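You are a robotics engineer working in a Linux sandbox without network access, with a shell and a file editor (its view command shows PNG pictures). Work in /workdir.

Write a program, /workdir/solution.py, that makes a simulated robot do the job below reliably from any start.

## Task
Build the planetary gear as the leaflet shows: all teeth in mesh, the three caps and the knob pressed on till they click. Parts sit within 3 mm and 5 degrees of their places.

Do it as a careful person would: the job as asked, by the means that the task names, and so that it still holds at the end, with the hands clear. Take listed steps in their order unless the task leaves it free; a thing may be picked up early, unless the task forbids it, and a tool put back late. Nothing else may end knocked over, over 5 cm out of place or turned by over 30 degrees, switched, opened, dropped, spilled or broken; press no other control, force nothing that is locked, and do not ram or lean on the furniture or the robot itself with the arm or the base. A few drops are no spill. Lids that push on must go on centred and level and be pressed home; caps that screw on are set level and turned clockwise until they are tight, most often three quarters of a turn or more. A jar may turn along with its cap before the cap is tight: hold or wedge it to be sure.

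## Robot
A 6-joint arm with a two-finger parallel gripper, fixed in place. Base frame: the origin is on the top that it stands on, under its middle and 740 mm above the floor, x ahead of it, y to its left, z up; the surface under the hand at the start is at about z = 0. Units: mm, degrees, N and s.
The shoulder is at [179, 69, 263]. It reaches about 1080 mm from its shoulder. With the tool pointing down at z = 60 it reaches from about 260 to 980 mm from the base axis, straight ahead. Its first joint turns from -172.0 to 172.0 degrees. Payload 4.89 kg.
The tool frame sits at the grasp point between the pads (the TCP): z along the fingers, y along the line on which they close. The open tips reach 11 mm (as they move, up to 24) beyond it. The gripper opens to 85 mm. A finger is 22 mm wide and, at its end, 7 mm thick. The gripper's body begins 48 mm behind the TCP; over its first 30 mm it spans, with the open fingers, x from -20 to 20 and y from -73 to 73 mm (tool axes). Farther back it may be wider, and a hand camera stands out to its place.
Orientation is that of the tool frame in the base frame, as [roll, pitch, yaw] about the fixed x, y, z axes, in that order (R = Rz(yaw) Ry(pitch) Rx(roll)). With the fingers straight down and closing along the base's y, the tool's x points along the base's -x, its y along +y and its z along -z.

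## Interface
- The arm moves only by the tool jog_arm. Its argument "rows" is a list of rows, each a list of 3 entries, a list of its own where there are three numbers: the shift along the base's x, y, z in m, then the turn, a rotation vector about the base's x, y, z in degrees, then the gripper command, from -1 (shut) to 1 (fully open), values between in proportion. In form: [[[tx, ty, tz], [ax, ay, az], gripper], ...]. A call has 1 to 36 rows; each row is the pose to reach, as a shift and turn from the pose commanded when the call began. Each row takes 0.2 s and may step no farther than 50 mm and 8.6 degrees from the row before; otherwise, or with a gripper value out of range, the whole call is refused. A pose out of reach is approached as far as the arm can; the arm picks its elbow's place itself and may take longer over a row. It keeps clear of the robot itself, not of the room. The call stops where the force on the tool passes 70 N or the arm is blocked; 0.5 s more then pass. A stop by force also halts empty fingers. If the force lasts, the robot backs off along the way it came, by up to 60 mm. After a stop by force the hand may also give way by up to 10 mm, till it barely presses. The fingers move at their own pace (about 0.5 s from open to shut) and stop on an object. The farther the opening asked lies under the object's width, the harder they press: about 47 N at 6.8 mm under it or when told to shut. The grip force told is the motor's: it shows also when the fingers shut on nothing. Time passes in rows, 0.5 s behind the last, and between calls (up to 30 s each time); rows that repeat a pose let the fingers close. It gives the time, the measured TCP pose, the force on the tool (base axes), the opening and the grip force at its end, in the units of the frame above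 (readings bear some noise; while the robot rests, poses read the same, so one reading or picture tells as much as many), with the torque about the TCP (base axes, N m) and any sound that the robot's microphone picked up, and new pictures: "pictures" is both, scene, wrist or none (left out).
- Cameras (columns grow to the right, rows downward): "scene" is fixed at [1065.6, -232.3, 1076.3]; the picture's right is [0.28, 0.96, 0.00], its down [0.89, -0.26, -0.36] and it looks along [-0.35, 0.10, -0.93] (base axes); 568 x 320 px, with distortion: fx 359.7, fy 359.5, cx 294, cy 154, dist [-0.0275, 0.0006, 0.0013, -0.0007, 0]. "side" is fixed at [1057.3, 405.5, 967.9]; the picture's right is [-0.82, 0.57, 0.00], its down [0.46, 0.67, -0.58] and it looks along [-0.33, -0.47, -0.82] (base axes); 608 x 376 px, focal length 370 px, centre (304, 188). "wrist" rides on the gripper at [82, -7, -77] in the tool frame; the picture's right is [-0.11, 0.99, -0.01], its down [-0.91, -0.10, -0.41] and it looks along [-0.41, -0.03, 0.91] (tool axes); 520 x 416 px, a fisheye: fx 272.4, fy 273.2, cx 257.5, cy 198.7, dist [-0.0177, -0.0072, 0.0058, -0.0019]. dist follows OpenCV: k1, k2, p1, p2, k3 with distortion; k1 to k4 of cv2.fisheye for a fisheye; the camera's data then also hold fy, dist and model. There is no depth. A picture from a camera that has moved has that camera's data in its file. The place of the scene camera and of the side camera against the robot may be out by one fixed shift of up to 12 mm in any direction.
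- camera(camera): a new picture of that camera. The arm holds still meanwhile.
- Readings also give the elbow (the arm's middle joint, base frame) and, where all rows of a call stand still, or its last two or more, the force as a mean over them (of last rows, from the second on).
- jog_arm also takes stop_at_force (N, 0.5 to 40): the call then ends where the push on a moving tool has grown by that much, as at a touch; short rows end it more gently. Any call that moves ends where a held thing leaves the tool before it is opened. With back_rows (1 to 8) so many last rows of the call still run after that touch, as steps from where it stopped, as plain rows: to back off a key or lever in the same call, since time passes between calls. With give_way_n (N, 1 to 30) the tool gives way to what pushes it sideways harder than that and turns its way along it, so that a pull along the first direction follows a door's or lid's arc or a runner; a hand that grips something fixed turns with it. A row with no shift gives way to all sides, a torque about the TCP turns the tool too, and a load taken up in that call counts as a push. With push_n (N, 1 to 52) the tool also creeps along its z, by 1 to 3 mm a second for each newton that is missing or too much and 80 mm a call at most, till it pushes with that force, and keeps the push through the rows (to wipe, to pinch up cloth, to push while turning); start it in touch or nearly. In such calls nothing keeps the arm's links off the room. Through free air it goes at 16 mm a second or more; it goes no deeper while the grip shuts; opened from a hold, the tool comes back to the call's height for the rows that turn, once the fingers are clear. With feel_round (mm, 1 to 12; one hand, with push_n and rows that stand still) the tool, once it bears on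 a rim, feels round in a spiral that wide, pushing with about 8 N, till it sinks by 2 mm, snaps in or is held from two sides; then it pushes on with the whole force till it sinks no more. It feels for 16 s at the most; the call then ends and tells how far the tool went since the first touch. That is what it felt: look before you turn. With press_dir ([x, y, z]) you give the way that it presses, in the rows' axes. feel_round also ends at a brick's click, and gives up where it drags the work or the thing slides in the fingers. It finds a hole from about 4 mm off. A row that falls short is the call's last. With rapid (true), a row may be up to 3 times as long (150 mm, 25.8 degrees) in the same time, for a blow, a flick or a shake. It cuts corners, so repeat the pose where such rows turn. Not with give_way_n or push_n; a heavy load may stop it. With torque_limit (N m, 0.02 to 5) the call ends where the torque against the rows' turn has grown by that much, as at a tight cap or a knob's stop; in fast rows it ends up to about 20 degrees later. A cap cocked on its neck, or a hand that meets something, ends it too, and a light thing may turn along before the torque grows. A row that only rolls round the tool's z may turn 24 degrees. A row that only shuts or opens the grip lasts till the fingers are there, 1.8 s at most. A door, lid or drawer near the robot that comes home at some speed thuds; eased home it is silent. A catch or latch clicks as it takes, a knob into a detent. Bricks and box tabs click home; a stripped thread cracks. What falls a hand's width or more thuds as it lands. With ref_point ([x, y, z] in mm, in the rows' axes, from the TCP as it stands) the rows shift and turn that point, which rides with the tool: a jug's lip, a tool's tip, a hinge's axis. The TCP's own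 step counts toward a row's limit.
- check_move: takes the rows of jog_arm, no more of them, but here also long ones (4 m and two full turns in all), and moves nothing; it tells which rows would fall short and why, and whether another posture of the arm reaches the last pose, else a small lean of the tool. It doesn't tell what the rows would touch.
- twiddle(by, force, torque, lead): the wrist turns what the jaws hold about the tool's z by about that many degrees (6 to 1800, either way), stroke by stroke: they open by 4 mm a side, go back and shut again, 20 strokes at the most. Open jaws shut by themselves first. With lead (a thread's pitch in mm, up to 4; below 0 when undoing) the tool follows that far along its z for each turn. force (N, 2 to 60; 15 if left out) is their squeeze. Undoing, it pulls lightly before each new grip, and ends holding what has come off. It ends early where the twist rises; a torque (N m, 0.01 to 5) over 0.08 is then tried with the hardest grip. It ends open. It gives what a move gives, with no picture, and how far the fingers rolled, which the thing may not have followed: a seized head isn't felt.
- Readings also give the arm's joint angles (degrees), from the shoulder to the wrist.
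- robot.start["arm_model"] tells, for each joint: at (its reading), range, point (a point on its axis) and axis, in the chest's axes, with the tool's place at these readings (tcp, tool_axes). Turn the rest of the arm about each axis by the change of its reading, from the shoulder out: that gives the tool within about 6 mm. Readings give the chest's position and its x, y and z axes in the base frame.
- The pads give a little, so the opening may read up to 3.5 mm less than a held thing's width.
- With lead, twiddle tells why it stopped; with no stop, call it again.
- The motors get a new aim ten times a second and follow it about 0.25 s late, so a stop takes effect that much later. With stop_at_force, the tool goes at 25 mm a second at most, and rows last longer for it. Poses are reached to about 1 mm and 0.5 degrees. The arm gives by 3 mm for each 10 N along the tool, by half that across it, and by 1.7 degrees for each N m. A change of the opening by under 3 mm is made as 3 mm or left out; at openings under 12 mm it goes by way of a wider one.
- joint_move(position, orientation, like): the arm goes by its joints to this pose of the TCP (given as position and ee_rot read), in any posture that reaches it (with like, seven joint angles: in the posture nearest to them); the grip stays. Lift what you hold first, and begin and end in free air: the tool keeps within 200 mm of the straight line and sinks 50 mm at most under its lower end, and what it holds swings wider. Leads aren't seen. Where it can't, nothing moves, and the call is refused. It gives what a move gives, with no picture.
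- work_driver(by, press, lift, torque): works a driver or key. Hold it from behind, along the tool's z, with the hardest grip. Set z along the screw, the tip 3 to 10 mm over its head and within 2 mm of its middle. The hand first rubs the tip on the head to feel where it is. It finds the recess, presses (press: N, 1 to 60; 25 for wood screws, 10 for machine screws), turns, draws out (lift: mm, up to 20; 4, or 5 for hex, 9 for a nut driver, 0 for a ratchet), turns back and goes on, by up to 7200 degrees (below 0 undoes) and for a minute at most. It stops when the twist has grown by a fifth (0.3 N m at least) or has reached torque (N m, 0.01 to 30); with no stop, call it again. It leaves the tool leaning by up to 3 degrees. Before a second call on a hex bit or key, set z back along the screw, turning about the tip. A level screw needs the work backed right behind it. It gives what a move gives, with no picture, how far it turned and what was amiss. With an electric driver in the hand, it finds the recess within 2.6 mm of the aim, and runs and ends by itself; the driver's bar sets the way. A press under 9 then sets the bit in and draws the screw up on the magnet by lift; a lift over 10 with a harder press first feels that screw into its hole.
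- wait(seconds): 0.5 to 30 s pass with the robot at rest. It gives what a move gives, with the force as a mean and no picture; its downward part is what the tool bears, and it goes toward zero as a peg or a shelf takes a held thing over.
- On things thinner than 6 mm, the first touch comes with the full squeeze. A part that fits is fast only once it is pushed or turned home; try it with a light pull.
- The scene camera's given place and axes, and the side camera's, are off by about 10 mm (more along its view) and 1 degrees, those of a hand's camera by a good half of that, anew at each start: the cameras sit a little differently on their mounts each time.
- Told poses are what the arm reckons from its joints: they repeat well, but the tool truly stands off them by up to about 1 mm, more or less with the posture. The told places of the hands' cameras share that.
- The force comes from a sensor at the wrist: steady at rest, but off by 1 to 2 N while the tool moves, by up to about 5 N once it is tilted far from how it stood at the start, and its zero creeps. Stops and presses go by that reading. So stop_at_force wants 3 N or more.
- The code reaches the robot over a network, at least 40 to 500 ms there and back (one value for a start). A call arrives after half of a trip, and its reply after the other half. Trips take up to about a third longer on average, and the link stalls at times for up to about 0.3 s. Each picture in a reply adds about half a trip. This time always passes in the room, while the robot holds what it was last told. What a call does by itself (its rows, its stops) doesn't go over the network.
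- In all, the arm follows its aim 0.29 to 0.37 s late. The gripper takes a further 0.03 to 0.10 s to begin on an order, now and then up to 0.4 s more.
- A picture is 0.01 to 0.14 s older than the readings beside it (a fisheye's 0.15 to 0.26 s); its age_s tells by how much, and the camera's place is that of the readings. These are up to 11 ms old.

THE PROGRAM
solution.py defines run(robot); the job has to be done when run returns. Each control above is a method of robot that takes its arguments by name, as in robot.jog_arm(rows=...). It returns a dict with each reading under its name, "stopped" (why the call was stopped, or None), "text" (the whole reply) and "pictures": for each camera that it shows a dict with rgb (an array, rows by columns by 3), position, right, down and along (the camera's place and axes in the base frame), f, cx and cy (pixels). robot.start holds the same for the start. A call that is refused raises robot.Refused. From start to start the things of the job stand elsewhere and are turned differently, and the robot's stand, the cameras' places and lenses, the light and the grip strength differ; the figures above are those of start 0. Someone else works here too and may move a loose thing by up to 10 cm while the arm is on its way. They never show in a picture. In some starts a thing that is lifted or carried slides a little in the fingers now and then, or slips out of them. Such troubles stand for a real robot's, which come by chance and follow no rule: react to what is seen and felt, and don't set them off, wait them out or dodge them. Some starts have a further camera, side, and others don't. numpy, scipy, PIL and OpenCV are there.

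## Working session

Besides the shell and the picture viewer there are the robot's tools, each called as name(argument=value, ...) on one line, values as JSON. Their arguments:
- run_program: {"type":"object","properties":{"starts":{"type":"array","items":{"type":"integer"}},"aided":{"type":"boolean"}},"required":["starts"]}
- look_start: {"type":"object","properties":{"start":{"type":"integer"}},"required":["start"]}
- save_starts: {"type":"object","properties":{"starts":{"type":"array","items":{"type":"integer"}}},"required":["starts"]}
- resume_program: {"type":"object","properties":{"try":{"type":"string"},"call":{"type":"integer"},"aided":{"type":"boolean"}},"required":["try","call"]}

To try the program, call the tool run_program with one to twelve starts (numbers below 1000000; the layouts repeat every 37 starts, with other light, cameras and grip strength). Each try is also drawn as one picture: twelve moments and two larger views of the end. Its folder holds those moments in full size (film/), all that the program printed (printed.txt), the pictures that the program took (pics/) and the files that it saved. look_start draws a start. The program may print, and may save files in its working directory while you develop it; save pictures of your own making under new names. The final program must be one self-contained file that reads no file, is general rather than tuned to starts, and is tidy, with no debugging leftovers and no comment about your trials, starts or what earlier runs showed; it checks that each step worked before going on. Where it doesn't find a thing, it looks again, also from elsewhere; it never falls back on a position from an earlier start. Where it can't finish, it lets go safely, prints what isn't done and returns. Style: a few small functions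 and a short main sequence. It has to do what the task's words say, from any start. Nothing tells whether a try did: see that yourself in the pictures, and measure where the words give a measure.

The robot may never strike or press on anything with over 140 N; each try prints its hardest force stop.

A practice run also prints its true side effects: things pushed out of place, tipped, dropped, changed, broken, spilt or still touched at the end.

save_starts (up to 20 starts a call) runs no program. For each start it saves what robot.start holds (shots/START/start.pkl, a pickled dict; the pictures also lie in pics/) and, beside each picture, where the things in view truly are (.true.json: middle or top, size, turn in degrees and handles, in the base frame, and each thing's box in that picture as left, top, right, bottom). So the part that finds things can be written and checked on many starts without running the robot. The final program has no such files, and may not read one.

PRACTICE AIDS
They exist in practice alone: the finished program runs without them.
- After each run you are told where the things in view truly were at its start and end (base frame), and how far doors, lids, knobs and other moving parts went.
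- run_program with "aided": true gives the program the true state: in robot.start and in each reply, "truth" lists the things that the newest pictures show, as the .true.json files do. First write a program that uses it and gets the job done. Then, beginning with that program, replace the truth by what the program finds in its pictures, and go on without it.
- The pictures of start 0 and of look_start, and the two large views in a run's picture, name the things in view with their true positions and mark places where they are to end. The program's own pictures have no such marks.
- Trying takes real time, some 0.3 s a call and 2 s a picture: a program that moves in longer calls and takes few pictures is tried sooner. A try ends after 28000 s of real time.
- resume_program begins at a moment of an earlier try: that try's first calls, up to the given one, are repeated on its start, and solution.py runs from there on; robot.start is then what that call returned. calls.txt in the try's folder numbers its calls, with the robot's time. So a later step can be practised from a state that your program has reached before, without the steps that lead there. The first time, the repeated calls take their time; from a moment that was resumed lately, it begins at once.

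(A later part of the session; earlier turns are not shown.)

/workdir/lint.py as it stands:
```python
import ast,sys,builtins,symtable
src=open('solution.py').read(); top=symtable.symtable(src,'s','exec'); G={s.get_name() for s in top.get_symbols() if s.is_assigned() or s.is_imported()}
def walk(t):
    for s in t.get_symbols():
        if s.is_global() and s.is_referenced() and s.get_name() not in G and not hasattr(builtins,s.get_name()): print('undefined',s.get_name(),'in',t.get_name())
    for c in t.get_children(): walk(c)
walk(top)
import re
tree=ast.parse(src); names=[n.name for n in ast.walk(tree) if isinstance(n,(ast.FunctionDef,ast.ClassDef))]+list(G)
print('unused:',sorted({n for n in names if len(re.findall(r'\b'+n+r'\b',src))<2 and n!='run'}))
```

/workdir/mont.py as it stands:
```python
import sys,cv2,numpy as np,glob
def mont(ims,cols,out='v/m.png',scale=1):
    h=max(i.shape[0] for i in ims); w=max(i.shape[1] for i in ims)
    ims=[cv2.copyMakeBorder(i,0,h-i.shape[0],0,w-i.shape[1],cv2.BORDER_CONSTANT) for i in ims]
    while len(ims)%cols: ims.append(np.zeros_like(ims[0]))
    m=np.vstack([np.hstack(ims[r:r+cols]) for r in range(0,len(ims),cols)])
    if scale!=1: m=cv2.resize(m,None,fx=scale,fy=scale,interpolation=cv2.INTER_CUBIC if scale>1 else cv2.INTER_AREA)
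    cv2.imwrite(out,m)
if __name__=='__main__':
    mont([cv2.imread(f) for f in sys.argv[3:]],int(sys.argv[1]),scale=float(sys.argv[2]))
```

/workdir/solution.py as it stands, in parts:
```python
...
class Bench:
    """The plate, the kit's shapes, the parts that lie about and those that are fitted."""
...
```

View /workdir/runs/039_start193/film.png

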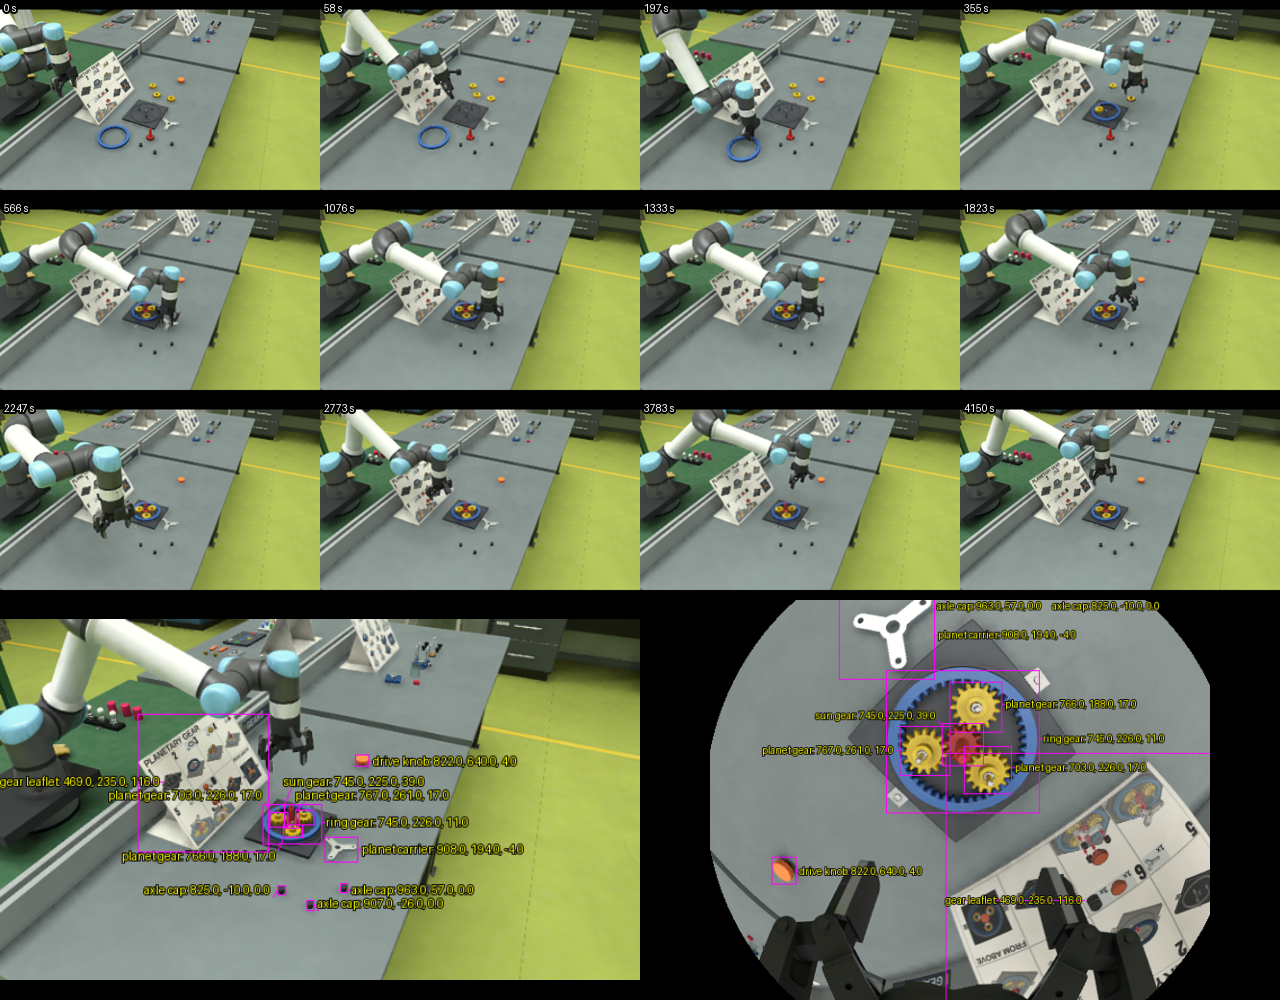

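```bash
cd /workdir && cat src/g_arm.py src/c_vision.py; cat ex/log.py; cat dev.py | head -80
```

```text
# ---------------------------------------------------------------- moving the arm

OPEN = 85.0
STIFFNESS = 2.7   # N for each mm by which the arm is held up
Option = namedtuple("Option", "cost tool gap")


class Arm:
    """Moves the tool through poses and keeps the latest readings."""

    def __init__(self, robot):
        self.robot, self.room, self.mount_error = robot, Room(), np.eye(4)
        self.held, self.load = np.eye(4), np.zeros((0, 4))   # a held part's pose and balls in the tool frame
        self.opening, self.clicked, self.misses, self.knocks = OPEN, False, [], 0
        self.read(robot.start)
        self.aim = self.pose

    def read(self, reply):
        self.reply, self.gap, self.stopped = reply, reply["finger_gap"], reply["stopped"]
        self.force = np.array(reply.get("mean force", reply["force"]))
        self.clicked |= any(sound in str(reply.get("heard")) for sound in ("snap", "click"))
        self.pose = frame(reply["position"], Rotation.from_euler("xyz", reply["ee_rot"], True).as_rotvec(True))

    def rows(self, poses):
        rows, last = [], np.zeros(3)
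        for pose in poses:
            shift, turn = np.split(step_between(self.aim, pose), 2)
            last = min((turn, turn - 360 * unit(turn)), key=lambda way: norm(way - last))
            rows.append([(shift / 1000).tolist(), last.tolist(), float(2 * self.opening / OPEN - 1)])
        return rows

    def follow(self, poses, **options):
        """Runs through the poses; tells whether nothing stopped the arm."""
        size = 36 if options else 20
        for first in range(0, len(poses), size):
            part = poses[first:first + size]
            self.read(self.robot.jog_arm(rows=self.rows(part), **options))
            lag = step_between(part[-1], self.pose)
            self.aim = self.pose if self.stopped or norm(lag) > 2 else nudged(part[-1], lag / 2)
            if self.stopped:
                return False
        return True

    def line(self, goal, stride=25, **options):
        step = step_between(self.aim, goal)
        count = int(max(norm(step[:3]) / stride, norm(step[3:]) / 7)) + 1
        return self.follow([nudged(self.aim, step * k / count) for k in range(1, count + 1)], **options)

    def settle(self, goal):
        """Goes to a pose close by, as exactly as the joints' friction allows."""
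        for _ in range(4):
            self.line(goal)
            if norm(step_between(self.pose, goal)[:2]) < 0.25:
                break

    def rise(self, height):
        return self.line(from_posture(lifted(self.aim, self.aim[2, 3] + height)), 15)

    def grip(self, opening):
        self.opening = np.clip(opening, 0, OPEN)
        self.follow([self.aim] * 3)

    def holding(self):
        return self.gap > self.opening + 3 and self.reply["grip_force"] > 5

    def push(self, depth):
        """Lowers the aim by so much more; the arm's give turns that into force."""
        self.follow([raised(self.aim, -depth)])

    def relax(self):
        """Takes back the aim until the tool hardly presses."""
        if self.force[2] > 6:
            self.push(-self.force[2] / STIFFNESS)
        self.aim = self.pose

    def hand(self):
        return np.vstack([hand_balls(self.gap), self.load])

    def can_reach(self, goal, hover):
        path = self.room.route(self.pose, raised(goal, hover), self.hand())
        if path is None: log("  no route", to_posture(goal)) #D
        return path and "would fall short" not in self.robot.check_move(rows=self.rows([*path[::-4][::-1], goal]))

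    def easiest(self, options, hover, failure):
        """The best option that the arm can come down to from so far above."""
        barred, roll = list(self.misses), to_posture(self.pose)[5]

        def effort(cost, tool, gap):
            return cost + self.room.awkwardness(tool, hand_balls(gap)) + abs(to_posture(tool)[5] - roll) / 40

        for option in by_cost((effort(*option), option) for option in options):
            if len(barred) < 40 and all(norm(step_between(option.tool, other)) > 12 for other in barred):
                if self.can_reach(option.tool, hover):
                    if hover: log("  chosen", round(option.cost), round(effort(*option)), round(option.gap), to_posture(option.tool), len(barred)) #D
                    return option
                barred.append(option.tool)
        raise Trouble(failure)

    @contextmanager
    def trying(self, tool):
        """A pose with which something goes wrong stays among the misses and is not chosen again."""
        self.misses.append(tool)
        yield
        self.misses.pop()

    def travel(self, goal):
        """Goes to a pose round or over whatever is in between."""
        if self.knocks > 1:
            raise Trouble("the arm keeps meeting something that it has not seen")
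        path = self.room.route(self.aim, goal, self.hand())
        if path is None or not self.follow(path) or norm(step_between(self.pose, goal)) > 6:
            if len(self.load) and not self.holding():
                raise Trouble("the part slipped out of the fingers")
            self.knocks += bool(path and self.stopped)
            raise Trouble("the arm found no clear way")

    def view(self):
        self.follow([self.aim] * 3, pictures="wrist")
        return View(self.reply["pictures"]["wrist"], self.pose, self.gap, self.mount_error)

    def view_from(self, tool):
        self.travel(tool)
        self.opening = OPEN
        return self.view()

    def room_views(self):
        return [View(self.robot.camera(camera=name)["pictures"][name])
                for name in self.robot.start["pictures"] if name != "wrist"]

    def look_at(self, point, depth, ahead, way=None, slant=0):
        """Takes a picture with the point so far beyond the TCP and so far to the camera's side of it.

        As far as the room allows, the camera looks along the way given and the hand leans by the slant.
        """
        options = []
        for yaw, lean, extra in product(range(0, 360, 15), (0, -10, 10, -20, 20, -32, 32), (0, 70)):
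            tool = frame(point, (0, 0, yaw)) @ frame(turn=(0, lean, 0)) @ DOWN @ frame((-ahead, 0, -depth - extra))
            off = 0 if way is None else abs(wrapped(yaw - way))
            options.append(Option(off / 5 + abs(lean - slant) / 2 + extra / 6, tool, OPEN))
        return self.view_from(self.easiest(options, 0, "the camera cannot get to a place that it has to see").tool)


# ---------------------------------------------------------------- measuring in pictures

def tip_reach(gap):
    """How far the fingertips stand beyond the TCP; they swing on 57 mm links."""
    return np.sqrt(57.2 ** 2 - (gap / 2 - 5.6) ** 2) - 33


def sample(image, pixels):
    pixels = pixels.astype(np.float32)
    return cv2.remap(image, pixels[..., 0], pixels[..., 1], cv2.INTER_LINEAR)


class View:
    """A picture with its camera; a wrist view also knows the tool's pose and the fingers."""

    def __init__(self, picture, tool=None, gap=None, mount_error=np.eye(4)):
        self.lens, self.tool, self.gap = picture, tool, gap
        self.told = frame(picture["position"])
        self.told[:3, :3] = Rotation.from_matrix(np.c_[picture["right"], picture["down"], picture["along"]]).as_matrix()
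        self.rgb = cv2.GaussianBlur(np.asarray(picture["rgb"], np.float32), (0, 0), 0.6)
        self.slopes = [cv2.Scharr(self.rgb, -1, 1 - k, k, scale=1 / 32) for k in (0, 1)]
        self.pose = self.told
        self.clear = np.zeros(self.rgb.shape[:2], np.float32)
        self.clear[3:-3, 3:-3] = 1
        if tool is not None:
            self.remount(mount_error)
            self.mask_hand()

    def remount(self, mount_error):
        self.pose = self.tool @ mount_error @ inv(self.tool) @ self.told

    def mask_hand(self):
        """Marks the fingers, the palm and the fisheye's black corners as showing nothing."""
        half, tip = self.gap / 2, tip_reach(self.gap)
        boxes = [((-11.5, 11.5), (half, half + 8), (tip + 0.5, tip - 20)),
                 ((-11.5, 11.5), (half, half + 16), (tip - 20, tip - 42)),
                 ((-20, 20), (half - 2, half + 32), (tip - 42, tip - 70)),
                 ((-30, 30), (0, 75), (-48, -70))]
        for (xs, ys, zs), side in product(boxes, (1, -1)):
            corners = self.pixels(apply(self.tool, np.array(list(product(xs, ys, zs))) * (1, side, 1)))
            hull = cv2.convexHull(np.round(corners).astype(np.int32))
            cv2.fillPoly(self.clear, [hull], 0)
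            cv2.polylines(self.clear, [hull], True, 0, 5)
        rows, columns = np.indices(self.clear.shape)
        self.clear[np.hypot(rows - rows.mean(), columns - columns.mean()) > 0.53 * columns.max()] = 0

    def pixels(self, points):
        x, y, z = np.moveaxis(apply(inv(self.pose), points), -1, 0)
        k = self.lens.get("dist", np.zeros(5))
        if self.lens.get("model") == "fisheye":
            off = np.maximum(np.hypot(x, y), 1e-9)
            angle = np.arctan2(off, z)
            gain = angle * np.polyval([k[3], k[2], k[1], k[0], 1], np.minimum(angle, 1.4) ** 2) / off
            u, v = x * gain, y * gain
        else:
            x, y = np.clip([x, y] / np.maximum(z, 1), -1.3, 1.3)
            r2 = x * x + y * y
            gain = np.polyval([k[4], k[1], k[0], 1], r2) + 2 * k[2] * y + 2 * k[3] * x
            u, v = x * gain + k[3] * r2, y * gain + k[2] * r2
        return np.stack([self.lens["f"] * u + self.lens["cx"],
                         self.lens.get("fy", self.lens["f"]) * v + self.lens["cy"]], -1)

    def colours(self, points):
        """The colours at a grid of points, and whether each point is in plain view."""
        pixels = self.pixels(points)
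        return sample(self.rgb, pixels), sample(self.clear, pixels) > 0.99

    def light(self, pose, radius):
        """The mean brightness on a circle round the pose's z axis."""
        return self.colours(apply(pose, at_height(disc(radius), 0))[None])[0].mean() + 1

    def outline(self, shape, pose):
        """The shape's edge points in view, their pixels and the edges' normals there."""
        points, ways = shape.edges(apply(inv(pose), self.pose[:3, 3]))
        pixels = self.pixels(apply(pose, points))
        normals = unit(self.pixels(apply(pose, points + 0.1 * ways)) - pixels)[:, ::-1] * (1, -1)
        shown = sample(self.clear, pixels[None])[0] > 0.99
        shown[0] |= not shown.any()
        return points[shown], pixels[shown], normals[shown]

    def contrast(self, pixels, normals, dark=False):
        """The colour slope across each edge, for a row of pixels per edge point; round a dark thing it must rise."""
        inwards = sum(sample(self.slopes[k], pixels) * normals[:, k, None, None] for k in (0, 1))
        return norm(inwards, axis=-1) * (inwards.sum(-1) < 0 if dark else 1)

    def edge_match(self, pixels, normals):
        """Near 1 on an edge that runs the expected way, near 0 on plain or random ground."""
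        across = self.contrast(pixels, normals)
        along = self.contrast(pixels, normals[:, ::-1] * (1, -1))
        return (across - along) / (across + along + 5)

    def shifted_match(self, shape, pose, shifts):
        """The mean edge match along the shape's outline for each level shift of the pose."""
        points, pixels, normals = self.outline(shape, pose)
        some = np.unique(np.linspace(0, len(points) - 1, min(250, 10 ** 6 // len(shifts))).astype(int))
        flow = np.stack([self.pixels(apply(pose, points[some]) + way) - pixels[some] for way in np.eye(3)[:2]], 1)
        return self.edge_match(pixels[some, None] + shifts @ flow, normals[some]).sum(0) / max(len(some), 25)

    def nearest_edges(self, shape, pose, reach):
        """Pairs the shape's edge points with the picture's edges up to reach pixels away."""
        points, pixels, normals = self.outline(shape, pose)
        steps = np.arange(-reach - 1, reach + 1.5)
        slope = self.contrast(pixels[:, None] + normals[:, None] * steps[:, None], normals, shape.dark)
        before, here, after = slope[:, :-2], slope[:, 1:-1], slope[:, 2:]
        merit = here * ((here >= before) & (here > after) & (here > 2.5)) * np.exp(-(steps[1:-1] / reach) ** 2)
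        best = np.arange(len(points)), merit.argmax(1)
        offset = steps[1:-1][best[1]] + 0.5 * ((after - before) / np.maximum(2 * here - before - after, 1e-3))[best]
        found = pixels + normals * np.clip(offset, -reach - 1, reach + 1)[:, None]
        weight = np.maximum(self.edge_match(found[:, None], normals)[:, 0], 0) * (merit[best] > 0)
        return points, found, normals, weight

    def misfit(self, pose, pairs, scale=1):
        points, found, normals, _ = pairs
        return ((self.pixels(apply(pose, points * scale)) - found) * normals).sum(1)

    def agreement(self, shape, pose):
        """How much of the shape's outline lies on edges of the picture, from 0 to 1."""
        pairs = self.nearest_edges(shape, pose, 2)
        return (pairs[3] * np.exp(-(self.misfit(pose, pairs) / 1.2) ** 2)).sum() / max(len(pairs[3]), 25)


def agreement(views, shape, pose):
    return np.mean([view.agreement(shape, pose) for view in views])


def search(views, shape, poses, radius, spacing=1.0):
    """The best match among these poses, each shifted over the bench by up to radius."""
    shifts = grid(0, radius, spacing).reshape(-1, 2)
    matches = ((sum(view.shifted_match(shape, pose, shifts) for view in views), pose) for pose in poses)
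    return by_cost((-match.max(), frame(at_height(shifts[match.argmax()], 0)) @ pose) for match, pose in matches)[0]


def solve(misfit, weight, values, slack):
    """Robust least squares; slack tells how far from zero each value is expected to lie."""
    weight = weight * 400 / max(weight.sum(), 50)
    for _ in range(4):
        errors = misfit(values)
        slopes = np.stack([(misfit(values + 1e-3 * way) - errors) * 1e3 for way in np.eye(len(values))], 1)
        trust = weight / (1 + (errors / max(0.4, 1.5 * np.median(np.abs(errors)))) ** 2)
        stiffness = 1 / np.maximum(slack, 1e-4) ** 2
        values = values - np.linalg.solve(slopes.T * trust @ slopes + np.diag(stiffness),
                                          slopes.T @ (trust * errors) + stiffness * values)
    return values


def refine(views, shape, pose, slack, reaches=(3, 2, 2)):
    """Moves the pose, within slack (x, y, z and three turns), onto the pictures' edges."""
    step = np.zeros(6)
    for reach in reaches:
        pairs = [view.nearest_edges(shape, nudged(pose, step), reach) for view in views]

        def misfit(values):
            return np.concatenate([v.misfit(nudged(pose, values), p) for v, p in zip(views, pairs)])
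        step = solve(misfit, np.concatenate([p[3] for p in pairs]), step, np.array(slack))
    return nudged(pose, step)


def calibrate(views, plate, scale):
    """Fits the plate's pose, the kit's scale and the wrist camera's mount to several views."""
    values = np.zeros(13)
    slack = np.array([20, 20, 20, 0.02, 0.02, 10, 5, 5, 5, 0.7, 0.7, 0.7, 10])
    shape = kit_shapes(scale)["plate"]
    seen = [refine([view], shape, search([view], shape, [plate], 30, 1.5), (9, 9, 9, 1, 1, 2), (9, 6, 4, 2))
            for view in views]
    for reach in (3, 4, 2, 2):
        grown = 1 + values[12] / 100
        shape = kit_shapes(scale * grown)["plate"]
        pairs = [view.nearest_edges(shape, pose, reach) for view, pose in zip(views, seen)]

        def misfit(trial):
            for view in views:
                view.remount(frame(trial[6:9], trial[9:12]))
            return np.concatenate([v.misfit(nudged(plate, trial), p, (1 + trial[12] / 100) / grown)
                                   for v, p in zip(views, pairs)])
        values = solve(misfit, np.concatenate([p[3] for p in pairs]), values, slack)
        misfit(values)
        seen = [nudged(plate, values)] * len(views)
    return seen[0], scale * (1 + values[12] / 100), frame(values[6:9], values[9:12])


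def alike(shape, pose):
    """The poses in which the part is just the same as in this one."""
    return [pose @ spin(angle) for angle in np.arange(0, 359, shape.period or 15)]


def turns_of(shape, pose, spacing=1.3):
    """The pose turned through one period of the shape, in steps of spacing at its rim."""
    count = int(np.radians(shape.period) * shape.radius / spacing) + 1
    return [pose @ spin(shape.period * k / count) for k in range(count)]




import pickle,time,traceback
np.set_printoptions(suppress=True,precision=2,linewidth=190)
STD=('stopped','text','t','position','ee_rot','force','torque','finger_gap','grip_force','joint angles','elbow','chest position','chest axes','pictures','truth',"joints allow a turn about the tool's z of")
KN={'ring gear':'ring','planet gear':'planet','sun gear':'sun','planet carrier':'carrier','axle cap':'cap','drive knob':'knob'}
def ps(p): return f"({p[0,3]:.2f},{p[1,3]:.2f},{p[2,3]:.2f}) yaw {yaw_of(p):.1f} tilt {tilt_of(p):.1f}"
SHOTS=[]; REC=[]; KEEP={}; LOG=[]; CALLS=[]
def log(*a): LOG.append(' '.join(str(x) for x in a))
def truth(arm,kind,p):
    T=[t for t in arm.reply.get('truth',[]) if KN.get(t['name'])==kind]
    if not T: return ''
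    t=min(T,key=lambda t:norm(np.array(t['centre'])-p[:3,3])); c=np.array(t['centre'],float)
    if kind=='carrier': c[:2]+=polar(10.1*t['size'][0]/88.1,t['yaw']-90)
    return f"TRUE-EST {c-apply(p,(0,0,t['size'][2]/2))} yaw {t['yaw']} tilt {t['tilt']}"
_view=Arm.view
def _v(s):
    v=_view(s); v.n=len(SHOTS); SHOTS.append(s.reply); return v
Arm.view=_v
_read=Arm.read
def _r(s,L):
    _read(s,L); CALLS.append(f"{KEEP.get('n',0)} t {L['t']} {L['position']} {L['ee_rot']} F {L['force']} gap {L['finger_gap']} {L['grip_force']} {L.get('heard','')} {(L['stopped'] or '')[:70]} {'PIC%d'%len(SHOTS) if L.get('pictures') else ''}")
    P=[v for k,v in L.items() if 'hardest' in k]
    if P and P!=KEEP.get('P'): KEEP['P']=P; log('   PRESS',P,CALLS[-1]); print('ARM PRESS',P,L['t'])
    if L.get('heard') or (L['stopped'] and 'changed' not in L['stopped']): log('   !',CALLS[-1])
Arm.read=_r
class Counted:
    def __init__(s,r): s.r=r; s.start=r.start; s.Refused=r.Refused
    def __getattr__(s,k):
        def f(**kw):
            KEEP['n']=KEEP.get('n',0)+1; return getattr(s.r,k)(**kw)
        return f
_run=run
def run(robot):
    t=time.process_time()
    try: _run(Counted(robot))
    except Exception: log(traceback.format_exc()); print(traceback.format_exc()[-60:])
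    finally:
        log('cpu',time.process_time()-t)
        open('log.txt','w').write('\n'.join(LOG)+'\n'); open('moves.txt','w').write('\n'.join(CALLS)+'\n'); b=KEEP.get('bench')
        for L in SHOTS: L['pictures']['wrist']['rgb']=None
        pickle.dump(dict(shots=SHOTS,rec=REC,**(dict(plate=b.plate,scale=b.scale,err=b.arm.mount_error,level=b.level,leaflet=b.leaflet,fixtures={k:v for k,v in b.arm.room.fixtures.items() if isinstance(k,str)}) if b else {})),open('rec.pkl','wb'))
import glob,pickle,json,time,sys
import numpy as np
np.set_printoptions(suppress=True,precision=2,linewidth=170)
for f in sorted(glob.glob('/workdir/src/[a-y]_*.py')): exec(compile(open(f).read(),f,'exec'))
from mont import mont
def toolof(L):
    M=frame(L['position']); M[:3,:3]=Rotation.from_euler('xyz',L['ee_rot'],degrees=True).as_matrix(); return M
def wview(L,err=np.eye(4)): return View(L['pictures']['wrist'],toolof(L),L['finger_gap'],err)
def overlay(v,shape,pose,size=440,text='',pad=1.25,draw=True):
    pts,px,n=v.outline(shape,pose); allp=v.pixels(apply(pose,shape.rims[:,:3]))
    c=(allp.max(0)+allp.min(0))/2; r=(allp.max(0)-allp.min(0)).max()/2*pad+4; k=2*r/size
    img=np.asarray(v.lens['rgb'])[...,::-1].copy(); e=cv2.morphologyEx(v.clear,cv2.MORPH_GRADIENT,np.ones((2,2)))>0
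    if draw: img[e]=(255,0,255)
    im=cv2.warpAffine(img,np.array([[k,0,c[0]-r],[0,k,c[1]-r]]),(size,size),flags=cv2.INTER_CUBIC|cv2.WARP_INVERSE_MAP)
    if draw:
        for p in (px-c+r)/k: cv2.circle(im,(int(round(p[0])),int(round(p[1]))),1,(0,255,0),-1)
    cv2.putText(im,text,(3,14),0,.5,(0,0,255),1); return im
def ps(p): return f"({p[0,3]:.2f},{p[1,3]:.2f},{p[2,3]:.2f}) yaw {yaw_of(p):.1f} tilt {tilt_of(p):.1f}"
KN={'ring gear':'ring','planet gear':'planet','sun gear':'sun','planet carrier':'carrier','axle cap':'cap','drive knob':'knob','gear leaflet':'leaflet'}
def truths(L):
    out=[]
    for t in L.get('truth',[]):
        if t['name'] not in KN: continue
        k=KN[t['name']]; c=np.array(t['centre'],float)
        if k=='carrier': c[:2]+=polar(10.1*t['size'][0]/88.1,t['yaw']-90)
        out.append((k,c,t))
    return out
class Run:
    def __init__(s,name):
        s.d=glob.glob(f'/workdir/runs/{name}')[0]; s.R=pickle.load(open(s.d+'/rec.pkl','rb')); s.__dict__.update(s.R)
        s.files=sorted(glob.glob(s.d+'/pics/*wrist.png'),key=lambda f:int(f.split('/')[-1].split('_')[0]))
        if len(s.files)==len(s.shots)+1: s.files=s.files[1:]
        assert len(s.files)==len(s.shots),(len(s.files),len(s.shots))
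        s.shapes=kit_shapes(s.scale)
    def view(s,n):
        L=s.shots[n]; L['pictures']['wrist']['rgb']=cv2.imread(s.files[n])[...,::-1].copy(); v=wview(L,s.err); v.n=n; return v
    def true(s,n,kind): return [(c,t) for k,c,t in truths(s.shots[n]) if k==kind]
ALL=['012_start0']+[f'013_start{i}' for i in range(1,13)]+[f'014_start{i}' for i in range(13,25)]+[f'015_start{i}' for i in range(25,37)]
def crop(v,c,r,size=220,text=''):
    p=v.pixels(np.array(c,float)); k=2*r*v.lens['f']/norm(v.pose[:3,3]-c)/size
    im=cv2.warpAffine(np.asarray(v.lens['rgb'])[...,::-1].copy(),np.array([[k,0,p[0]-k*size/2],[0,k,p[1]-k*size/2]]),(size,size),flags=cv2.INTER_CUBIC|cv2.WARP_INVERSE_MAP)
    cv2.putText(im,text,(3,14),0,.45,(0,0,255),1); return im
```

```bash
cd /workdir && ls runs/039_start193/pics | head -120 | tr '\n' ' '; head -5 runs/039_start193/calls.txt | cut -c1-300
```

```text
000_scene.json 000_scene.png 000_side.json 000_side.png 000_wrist.json 000_wrist.png 002_scene.json 002_scene.png 003_side.json 003_side.png 004_wrist.json 004_wrist.png 008_wrist.json 008_wrist.png 012_wrist.json 012_wrist.png 017_wrist.json 017_wrist.png 020_wrist.json 020_wrist.png 024_wrist.json 024_wrist.png 029_wrist.json 029_wrist.png 033_wrist.json 033_wrist.png 037_wrist.json 037_wrist.png 041_wrist.json 041_wrist.png 044_wrist.json 044_wrist.png 049_wrist.json 049_wrist.png 055_wrist.json 055_wrist.png 060_wrist.json 060_wrist.png 073_wrist.json 073_wrist.png 091_wrist.json 091_wrist.png 095_wrist.json 095_wrist.png 098_wrist.json 098_wrist.png 1003_wrist.json 1003_wrist.png 1006_wrist.json 1006_wrist.png 1009_wrist.json 1009_wrist.png 1012_wrist.json 1012_wrist.png 1015_wrist.json 1015_wrist.png 1019_wrist.json 1019_wrist.png 101_wrist.json 101_wrist.png 1022_wrist.json 1022_wrist.png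 1025_wrist.json 1025_wrist.png 1028_wrist.json 1028_wrist.png 1032_wrist.json 1032_wrist.png 1036_wrist.json 1036_wrist.png 1039_wrist.json 1039_wrist.png 1042_wrist.json 1042_wrist.png 1045_wrist.json 1045_wrist.png 1048_wrist.json 1048_wrist.png 1052_wrist.json 1052_wrist.png 1055_wrist.json 1055_wrist.png 1058_wrist.json 1058_wrist.png 105_wrist.json 105_wrist.png 1061_wrist.json 1061_wrist.png 1065_wrist.json 1065_wrist.png 1068_wrist.json 1068_wrist.png 1071_wrist.json 1071_wrist.png 1074_wrist.json 1074_wrist.png 1077_wrist.json 1077_wrist.png 1080_wrist.json 1080_wrist.png 1084_wrist.json 1084_wrist.png 1088_wrist.json 1088_wrist.png 1091_wrist.json 1091_wrist.png 1094_wrist.json 1094_wrist.png 1097_wrist.json 1097_wrist.png 109_wrist.json 109_wrist.png 1102_wrist.json 1102_wrist.png 1105_wrist.json 1105_wrist.png 1108_wrist.json 1108_wrist.png 1111_wrist.json 1111_wrist.png 1 2.0 s jog_arm
2 2.1 s camera
3 2.3 s camera
4 3.7 s jog_arm
5 4.1 s check_move
```

```bash
cd /workdir && cat > ex/short.py <<'EOF'
_fit=fit
_find=Bench.find
def _f(s,kind):
    try: return _find(s,kind)
    except Trouble:
        KEEP['nf']=KEEP.get('nf',0)+1
        if KEEP['nf']>=1: raise RuntimeError('enough')
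        raise
Bench.find=_f
EOF
./build.sh dev ex/short.py; tail -30 solution.py | head -12; cat build.sh
```

```text
1539 solution.py
unused: ['__getattr__', '_fit']
    _read(s,L); CALLS.append(f"{KEEP.get('n',0)} t {L['t']} {L['position']} {L['ee_rot']} F {L['force']} gap {L['finger_gap']} {L['grip_force']} {L.get('heard','')} {(L['stopped'] or '')[:70]} {'PIC%d'%len(SHOTS) if L.get('pictures') else ''}")
    P=[v for k,v in L.items() if 'hardest' in k]
    if P and P!=KEEP.get('P'): KEEP['P']=P; log('   PRESS',P,CALLS[-1]); print('ARM PRESS',P,L['t'])
    if L.get('heard') or (L['stopped'] and 'changed' not in L['stopped']): log('   !',CALLS[-1])
Arm.read=_r
class Counted:
    def __init__(s,r): s.r=r; s.start=r.start; s.Refused=r.Refused
    def __getattr__(s,k):
        def f(**kw):
            KEEP['n']=KEEP.get('n',0)+1; return getattr(s.r,k)(**kw)
        return f
_run=run
#!/bin/bash
# build.sh dev|final
cd /workdir
if [ "$1" = final ]; then cat src/[a-y]_*.py | grep -v ' #D$' > solution.py; else cat src/[a-y]_*.py ex/log.py $2 > solution.py; fi
mkdir -p bak; tar czf bak/src_$(date +%d%H%M%S).tgz src
python3 -c "import solution"; wc -l solution.py
python3 lint.py
```

run_program(starts=[193], aided=true)

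```text
start 193: the program ran to its end; ended at 645 s after 345 calls; force stops 0; side effects: none; picture: runs/040_start193/film.png
truly, at the start (base frame, mm): ring gear middle [672.0, -11.0, -2.0], turned 174.0 degrees; planet gear middle [668.0, 504.0, 5.0], turned -173.0 degrees; planet gear middle [830.0, 413.0, 5.0], turned 154.0 degrees; planet gear middle [733.0, 417.0, 5.0], turned -98.0 degrees; sun gear middle [847.0, 57.0, 27.0], turned 18.0 degrees; planet carrier middle [908.0, 195.0, -4.0], turned -64.0 degrees; axle cap middle [963.0, 57.0, 0.0], turned 124.0 degrees; axle cap middle [907.0, -26.0, 0.0], turned 103.0 degrees; axle cap middle [825.0, -10.0, 0.0], turned -107.0 degrees; drive knob middle [822.0, 640.0, 4.0], turned -104.0 degrees; gear leaflet middle [469.0, 235.0, 116.0], turned 87.0 degrees
truly, at the end (base frame, mm): ring gear middle [745.0, 226.0, 11.0], turned -14.0 degrees; planet gear middle [767.0, 261.0, 17.0], turned 85.0 degrees; planet gear middle [702.0, 226.0, 17.0], turned 155.0 degrees; planet gear middle [765.0, 188.0, 17.0], turned 156.0 degrees; sun gear middle [746.0, 225.0, 39.0], turned 26.0 degrees; planet carrier middle [751.0, 234.0, 37.0], turned -32.0 degrees; axle cap middle [765.0, 188.0, 51.0], turned -177.0 degrees; axle cap middle [768.0, 261.0, 51.0], turned -120.0 degrees; axle cap middle [703.0, 227.0, 51.0], turned -155.0 degrees; drive knob middle [746.0, 225.0, 77.0], turned -147.0 degrees; gear leaflet middle [469.0, 235.0, 116.0], turned 87.0 degrees
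Going on with the planet: the planet seems to have moved.
The planetary gear is built.
```

```bash
cd /workdir && ./build.sh final && cmp solution.py final_038.py; head -30 runs/040_start193/log.txt | cut -c1-260; cat runs/039_start193/pics/017_wrist.json; cat src/e_survey.py; sed -n 1,130p runs/039_start193/calls.txt | tr '\n' ';'
```

```text
1460 solution.py
unused: []
plate guess [720. 230.] 0.5981261475253128 (740.76,230.40,10.13) yaw 87.7 tilt 0.0
leaflet hint [562.32 215.85 178.81] -0.76 [556.14 223.82 176.55 387.67]
leaflet (556.14,223.82,-5.00) yaw 176.5 tilt 0.0 387.6658968002055 2
plate (745.06,224.95,3.05) yaw 178.0 tilt 0.0 1.059066576821435 [ 4.21 -5.67  0.11  0.17 -0.46 -0.3 ] [0.61 0.66 0.65 0.63 0.67 0.7 ] 0.4189400169548545
leaflet (558.46,228.93,-9.13) yaw 176.8 tilt 0.0 389.70736078534844 7
  loose 1 ring(671,-13)1.5 planet(832,413)1.5 planet(734,418)1.5 planet(670,506)1.4 sun(847,55)1.4 cap(907,-28)1.5 cap(964,54)1.5 carrier(899,188)1.2 cap(825,-12)1.4
  loose 8 planet(667,504)1.4 planet(830,412)1.4 planet(732,417)1.4 knob(823,640)1.3 ring(671,-13)1.5 sun(847,55)1.4 cap(907,-28)1.5 cap(964,54)1.5 carrier(899,188)1.2 cap(825,-12)1.4
  loose 9 sun(848,57)1.5 ring(672,-11)1.5 cap(908,-27)1.3 cap(826,-10)1.1 planet(667,504)1.4 planet(830,412)1.4 planet(732,417)1.4 knob(823,640)1.3 cap(964,54)1.5 carrier(899,188)1.2
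STEP Step(kind='ring', axle=None, height=0, entry=48) 72.6
  loose 10 ring(672,-11)1.5 sun(848,57)1.5 cap(908,-27)1.3 cap(826,-10)1.1 planet(667,504)1.4 planet(830,412)1.4 planet(732,417)1.4 knob(823,640)1.3 cap(964,54)1.5 carrier(899,188)1.2
  examine 10 (671.93,-11.31,-9.13) yaw 1.8 tilt 0.0 0.35 
  chosen 22 69 25 [-18.24 540.62   0.11  -0.    -0.   129.92] 0
  part ring 10 11 (671.67,-10.73,-8.77) yaw 1.9 tilt 0.0 0.32 0.35 TRUE-EST [ 0.33 -0.27 -0.73] yaw 174.0 tilt 0
  still 0.39
  gripped 19.2 19.1 40.5
  hold 12 [-0.32 -0.49 -0.14 -0.18 -0.4   0.77] 0.41 19.2 40.2 TRUE-EST [ 0.78 -0.48 -0.04] yaw 174.0 tilt 0
  chosen 0 23 25 [ 13.28 611.41  14.23  -0.5    0.07  -7.1 ] 0
  hold 13 [ 0.04 -0.21 -0.05 -0.06 -0.09  0.26] 0.4 19.2 39.8 TRUE-EST [-0.54  1.37 -0.37] yaw -18.0 tilt 0
  plate seen [ 0.14 -0.79  0.08] [ 13.29 610.67  71.31  -0.41   0.05  -6.91]
  down [ 0.34 -0.28  3.18 -0.09 -0.23  0.06] [ 0.9 -0.6 -1.7] 19.2 False stopped in row 22: the force on the tool changed by as much 
  felt {'mean force': [0.4, 0.49, 6.87], 'the tool went since the first touch': [-4.5, -0.9, -1.2]} None [0.4  0.49 6.87] [ 0.31  0.08  1.46 -1.32 -0.63  3.47]
  down [ 0.5   0.08  1.1  -1.14 -0.56  3.67] [ 2.8 -2.6  0.6] 19.2 False stopped in row 2: the force on the tool changed by as much a
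  seated 14 [-0.11  1.05  0.  ] 0.32 TRUE-EST [-0.06  1.05  0.45] yaw -14.0 tilt 0
STEP Step(kind='planet', axle=0, height=0, entry=48) 134.0
  loose 15 planet(668,505)1.4 planet(831,412)1.4 planet(733,417)1.4 sun(848,57)1.5 cap(908,-27)1.3 cap(826,-10)1.1 knob(823,640)1.3 cap(964,54)1.5 carrier(899,188)1.2
  examine 15 (732.75,416.58,-9.13) yaw 21.4 tilt 0.0 0.41 
  chosen 46 98 27 [ 21.99 716.53  23.48  -8.     0.08   0.6 ] 0
  part planet 15 16 (732.82,416.61,-9.36) yaw 21.5 tilt 0.0 0.41 0.04 TRUE-EST [33.18 48.39  0.86] yaw -87.0 tilt 0
  still 0.04
TROUBLE the planet seems to have moved 141.9 None
{"position": [681.7, 202.7, 237.5], "right": [-0.5396, 0.8416, 0.0238], "down": [0.7592, 0.4742, 0.4458], "along": [0.3638, 0.2586, -0.8949], "f": 247.9, "cx": 270.7, "cy": 207.5, "fy": 248.6, "dist": [-0.008, -0.0059, 0.0073, -0.0008], "model": "fisheye", "age_s": 0.203}# ---------------------------------------------------------------- finding things roughly

LEAFLET_SLOPE, LEAFLET_LENGTH, LEAFLET_DEPTH = 60, 0.73, 0.47   # lengths as parts of its width
# Its print as blots: place across and up, half width and height, darkness.
LEAFLET_PRINT = [(0.36, 0.49, .10, .05, .8), (0.12, 0.46, .09, .06, .55), (-0.12, 0.46, .09, .055, .5),
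                 (-0.36, 0.45, .09, .05, .4), (0.36, 0.08, .12, .07, .4), (0.12, 0.07, .12, .07, .45),
                 (-0.12, 0.17, .09, .05, .8), (-0.36, 0.16, .10, .09, .8), (0.18, 0.69, .33, .022, .5)]


def peaks(score, width):
    """Row and column of each local maximum, the highest first."""
    rows, columns = np.nonzero((score == cv2.dilate(score, np.ones((width, width)))) & (score > 0))
    return sorted(zip(rows, columns), key=lambda at: -score[at])


def plate_guesses(views):
    """Places of dark grey, plain patches of the plate's size on lighter ground, best first."""
    ground, cell = grid(SHOULDER[:2], 1100, 10), 10
    total = np.zeros(ground.shape[:2], np.float32)
    for view in views:
        rgb, shown = view.colours(at_height(ground, 0))
        light = np.log(rgb.mean(2) + 5)
        tint = cv2.blur(np.log((rgb.max(2) + 5) / (rgb.min(2) + 5)), (11, 11))
        inner = cv2.blur(light, (11, 11))
        spread = np.sqrt(np.abs(cv2.blur(light ** 2, (11, 11)) - inner ** 2))
        around = [np.roll(cv2.blur(light, (3, 3)), np.round(polar(160 / cell, a)).astype(int), (0, 1))
                  for a in range(0, 360, 30)]
        score = np.minimum(np.sort(around, 0)[2] - inner, 0.5) - spread - np.maximum(tint - 0.3, 0)
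        total += cv2.dilate(np.maximum(score, 0) * cv2.erode(shown.astype(np.float32), np.ones((11, 11))),
                            np.ones((3, 3)))
    distance = norm(ground - SHOULDER[:2], axis=-1)
    total = cv2.GaussianBlur(total * ((distance > 300) & (distance < 950)), (0, 0), 2)
    return [ground[at] for at in peaks(total, 21)[:3]]


def match_plate(view, guess):
    """How well a plate near the guess agrees with the picture, its pose and the kit's scale."""
    fits = []
    for scale in (0.92, 0.96, 1.0, 1.04, 1.08):
        shape = kit_shapes(scale)["plate"]
        pose = search([view], shape, turns_of(shape, frame((*guess, 7)), 6), 60, 2.5)
        pose = refine([view], shape, pose, (10, 10, 15, 0, 0, 5), (5, 3, 2))
        fits.append((view.agreement(shape, pose) - abs(pose[2, 3] - 7) / 300, pose, scale))
    return max(fits, key=lambda fit: fit[0])


def leaflet_guesses(plate, turn, aways, asides):
    """Leaflets all round the plate, each as x and y of its foot, the way it leans, and its width."""
    return [(*(plate[:2, 3] + polar(away, way) + polar(aside, way + 90)), way, 420)
            for way, away, aside in product(range(0, 360, turn), aways, asides)]


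def match_leaflet(view, guesses, level):
    """Fits the leaflet's print to the picture from the likeliest guesses; a mismatch of -1 is a perfect fit."""
    across, up = np.meshgrid(np.linspace(-.49, .49, 40), np.linspace(.01, LEAFLET_LENGTH - .01, 30))
    ink = sum(dark / (1 + (((across - a) / w) ** 2 + ((up - u) / h) ** 2) ** 3) for a, u, w, h, dark in LEAFLET_PRINT)
    face = apply(frame(turn=(0, -LEAFLET_SLOPE, 0)), at_height(np.stack([up, across], -1), 0))

    def mismatch(leaflet):
        x, y, way, width = leaflet
        rgb, shown = view.colours(apply(frame((x, y, level), (0, 0, way)), face * width))
        if shown.mean() < 0.2 or not 340 < width < 500:
            return 0
        light = rgb.mean(2)[shown]
        return np.cov(light, ink[shown])[0, 1] / (light.std() + 1) / ink[shown].std() * shown.mean()

    fits = [descend(mismatch, guess, (12, 12, 4, 20)) for guess in sorted(guesses, key=mismatch)[:12]]
    return min(fits, key=lambda fit: fit[0])


1 2.0 s jog_arm;2 2.1 s camera;3 2.3 s camera;4 3.7 s jog_arm;5 4.1 s check_move;6 7.1 s jog_arm;7 8.5 s jog_arm;8 25.1 s check_move;9 29.7 s jog_arm;10 31.1 s jog_arm;11 32.7 s check_move;12 37.1 s jog_arm;13 38.5 s jog_arm;14 38.8 s check_move;15 40.2 s jog_arm;16 41.7 s jog_arm;17 42.0 s check_move;18 45.6 s jog_arm;19 47.1 s jog_arm;20 47.4 s check_move;21 52.3 s jog_arm;22 56.5 s jog_arm;23 58.0 s jog_arm;24 58.3 s check_move;25 60.1 s jog_arm;26 61.5 s jog_arm;27 64.4 s check_move;28 66.9 s jog_arm;29 68.3 s jog_arm;30 69.2 s check_move;31 73.5 s jog_arm;32 74.9 s jog_arm;33 75.6 s check_move;34 77.6 s jog_arm;35 79.0 s jog_arm;36 84.8 s check_move;37 86.2 s jog_arm;38 87.6 s jog_arm;39 89.4 s jog_arm;40 91.2 s jog_arm;41 92.8 s jog_arm;42 94.0 s jog_arm;43 95.4 s jog_arm;44 95.8 s check_move;45 100.7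 s jog_arm;46 102.7 s jog_arm;47 104.1 s jog_arm;48 105.2 s jog_arm;49 106.2 s jog_arm;50 111.2 s jog_arm;51 128.9 s jog_arm;52 129.9 s jog_arm;53 131.1 s jog_arm;54 145.3 s jog_arm;55 146.3 s jog_arm;56 147.6 s jog_arm;57 149.0 s jog_arm;58 166.5 s jog_arm;59 167.5 s jog_arm;60 168.7 s jog_arm;61 186.1 s jog_arm;62 187.1 s jog_arm;63 188.4 s jog_arm;64 190.0 s jog_arm;65 190.6 s check_move;66 193.8 s jog_arm;67 196.7 s jog_arm;68 198.2 s jog_arm;69 200.1 s jog_arm;70 200.3 s check_move;71 202.2 s jog_arm;72 204.0 s jog_arm;73 204.9 s check_move;74 207.6 s jog_arm;75 209.0 s jog_arm;76 209.7 s check_move;77 212.3 s jog_arm;78 213.7 s jog_arm;79 215.2 s check_move;80 216.4 s jog_arm;81 217.8 s jog_arm;82 218.1 s check_move;83 222.3 s jog_arm;84 223.7 s jog_arm;85 224.1 s check_move;86 228.9 s jog_arm;87 232.3 s jog_arm;88 233.7 s jog_arm;89 261.7 s check_move;90 263.4 s jog_arm;91 264.8 s jog_arm;92 266.7 s jog_arm;93 268.5 s jog_arm;94 270.1 s jog_arm;95 271.3 s jog_arm;96 272.7 s jog_arm;97 273.0 s check_move;98 276.5 s jog_arm;99 277.9 s jog_arm;100 279.0 s jog_arm;101 280.0 s jog_arm;102 281.0 s jog_arm;103 282.0 s jog_arm;104 287.1 s jog_arm;105 301.9 s jog_arm;106 302.9 s jog_arm;107 304.3 s jog_arm;108 305.9 s jog_arm;109 307.5 s jog_arm;110 307.7 s check_move;111 309.0 s jog_arm;112 310.8 s jog_arm;113 311.1 s check_move;114 312.8 s jog_arm;115 314.1 s jog_arm;116 316.4 s check_move;117 317.6 s jog_arm;118 319.0 s jog_arm;119 320.8 s jog_arm;120 322.7 s jog_arm;121 324.3 s jog_arm;122 325.5 s jog_arm;123 326.9 s jog_arm;124 327.6 s check_move;125 330.8 s jog_arm;126 332.3 s jog_arm;127 333.9 s jog_arm;128 334.9 s jog_arm;129 335.9 s jog_arm;130 341.2 s jog_arm;
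```

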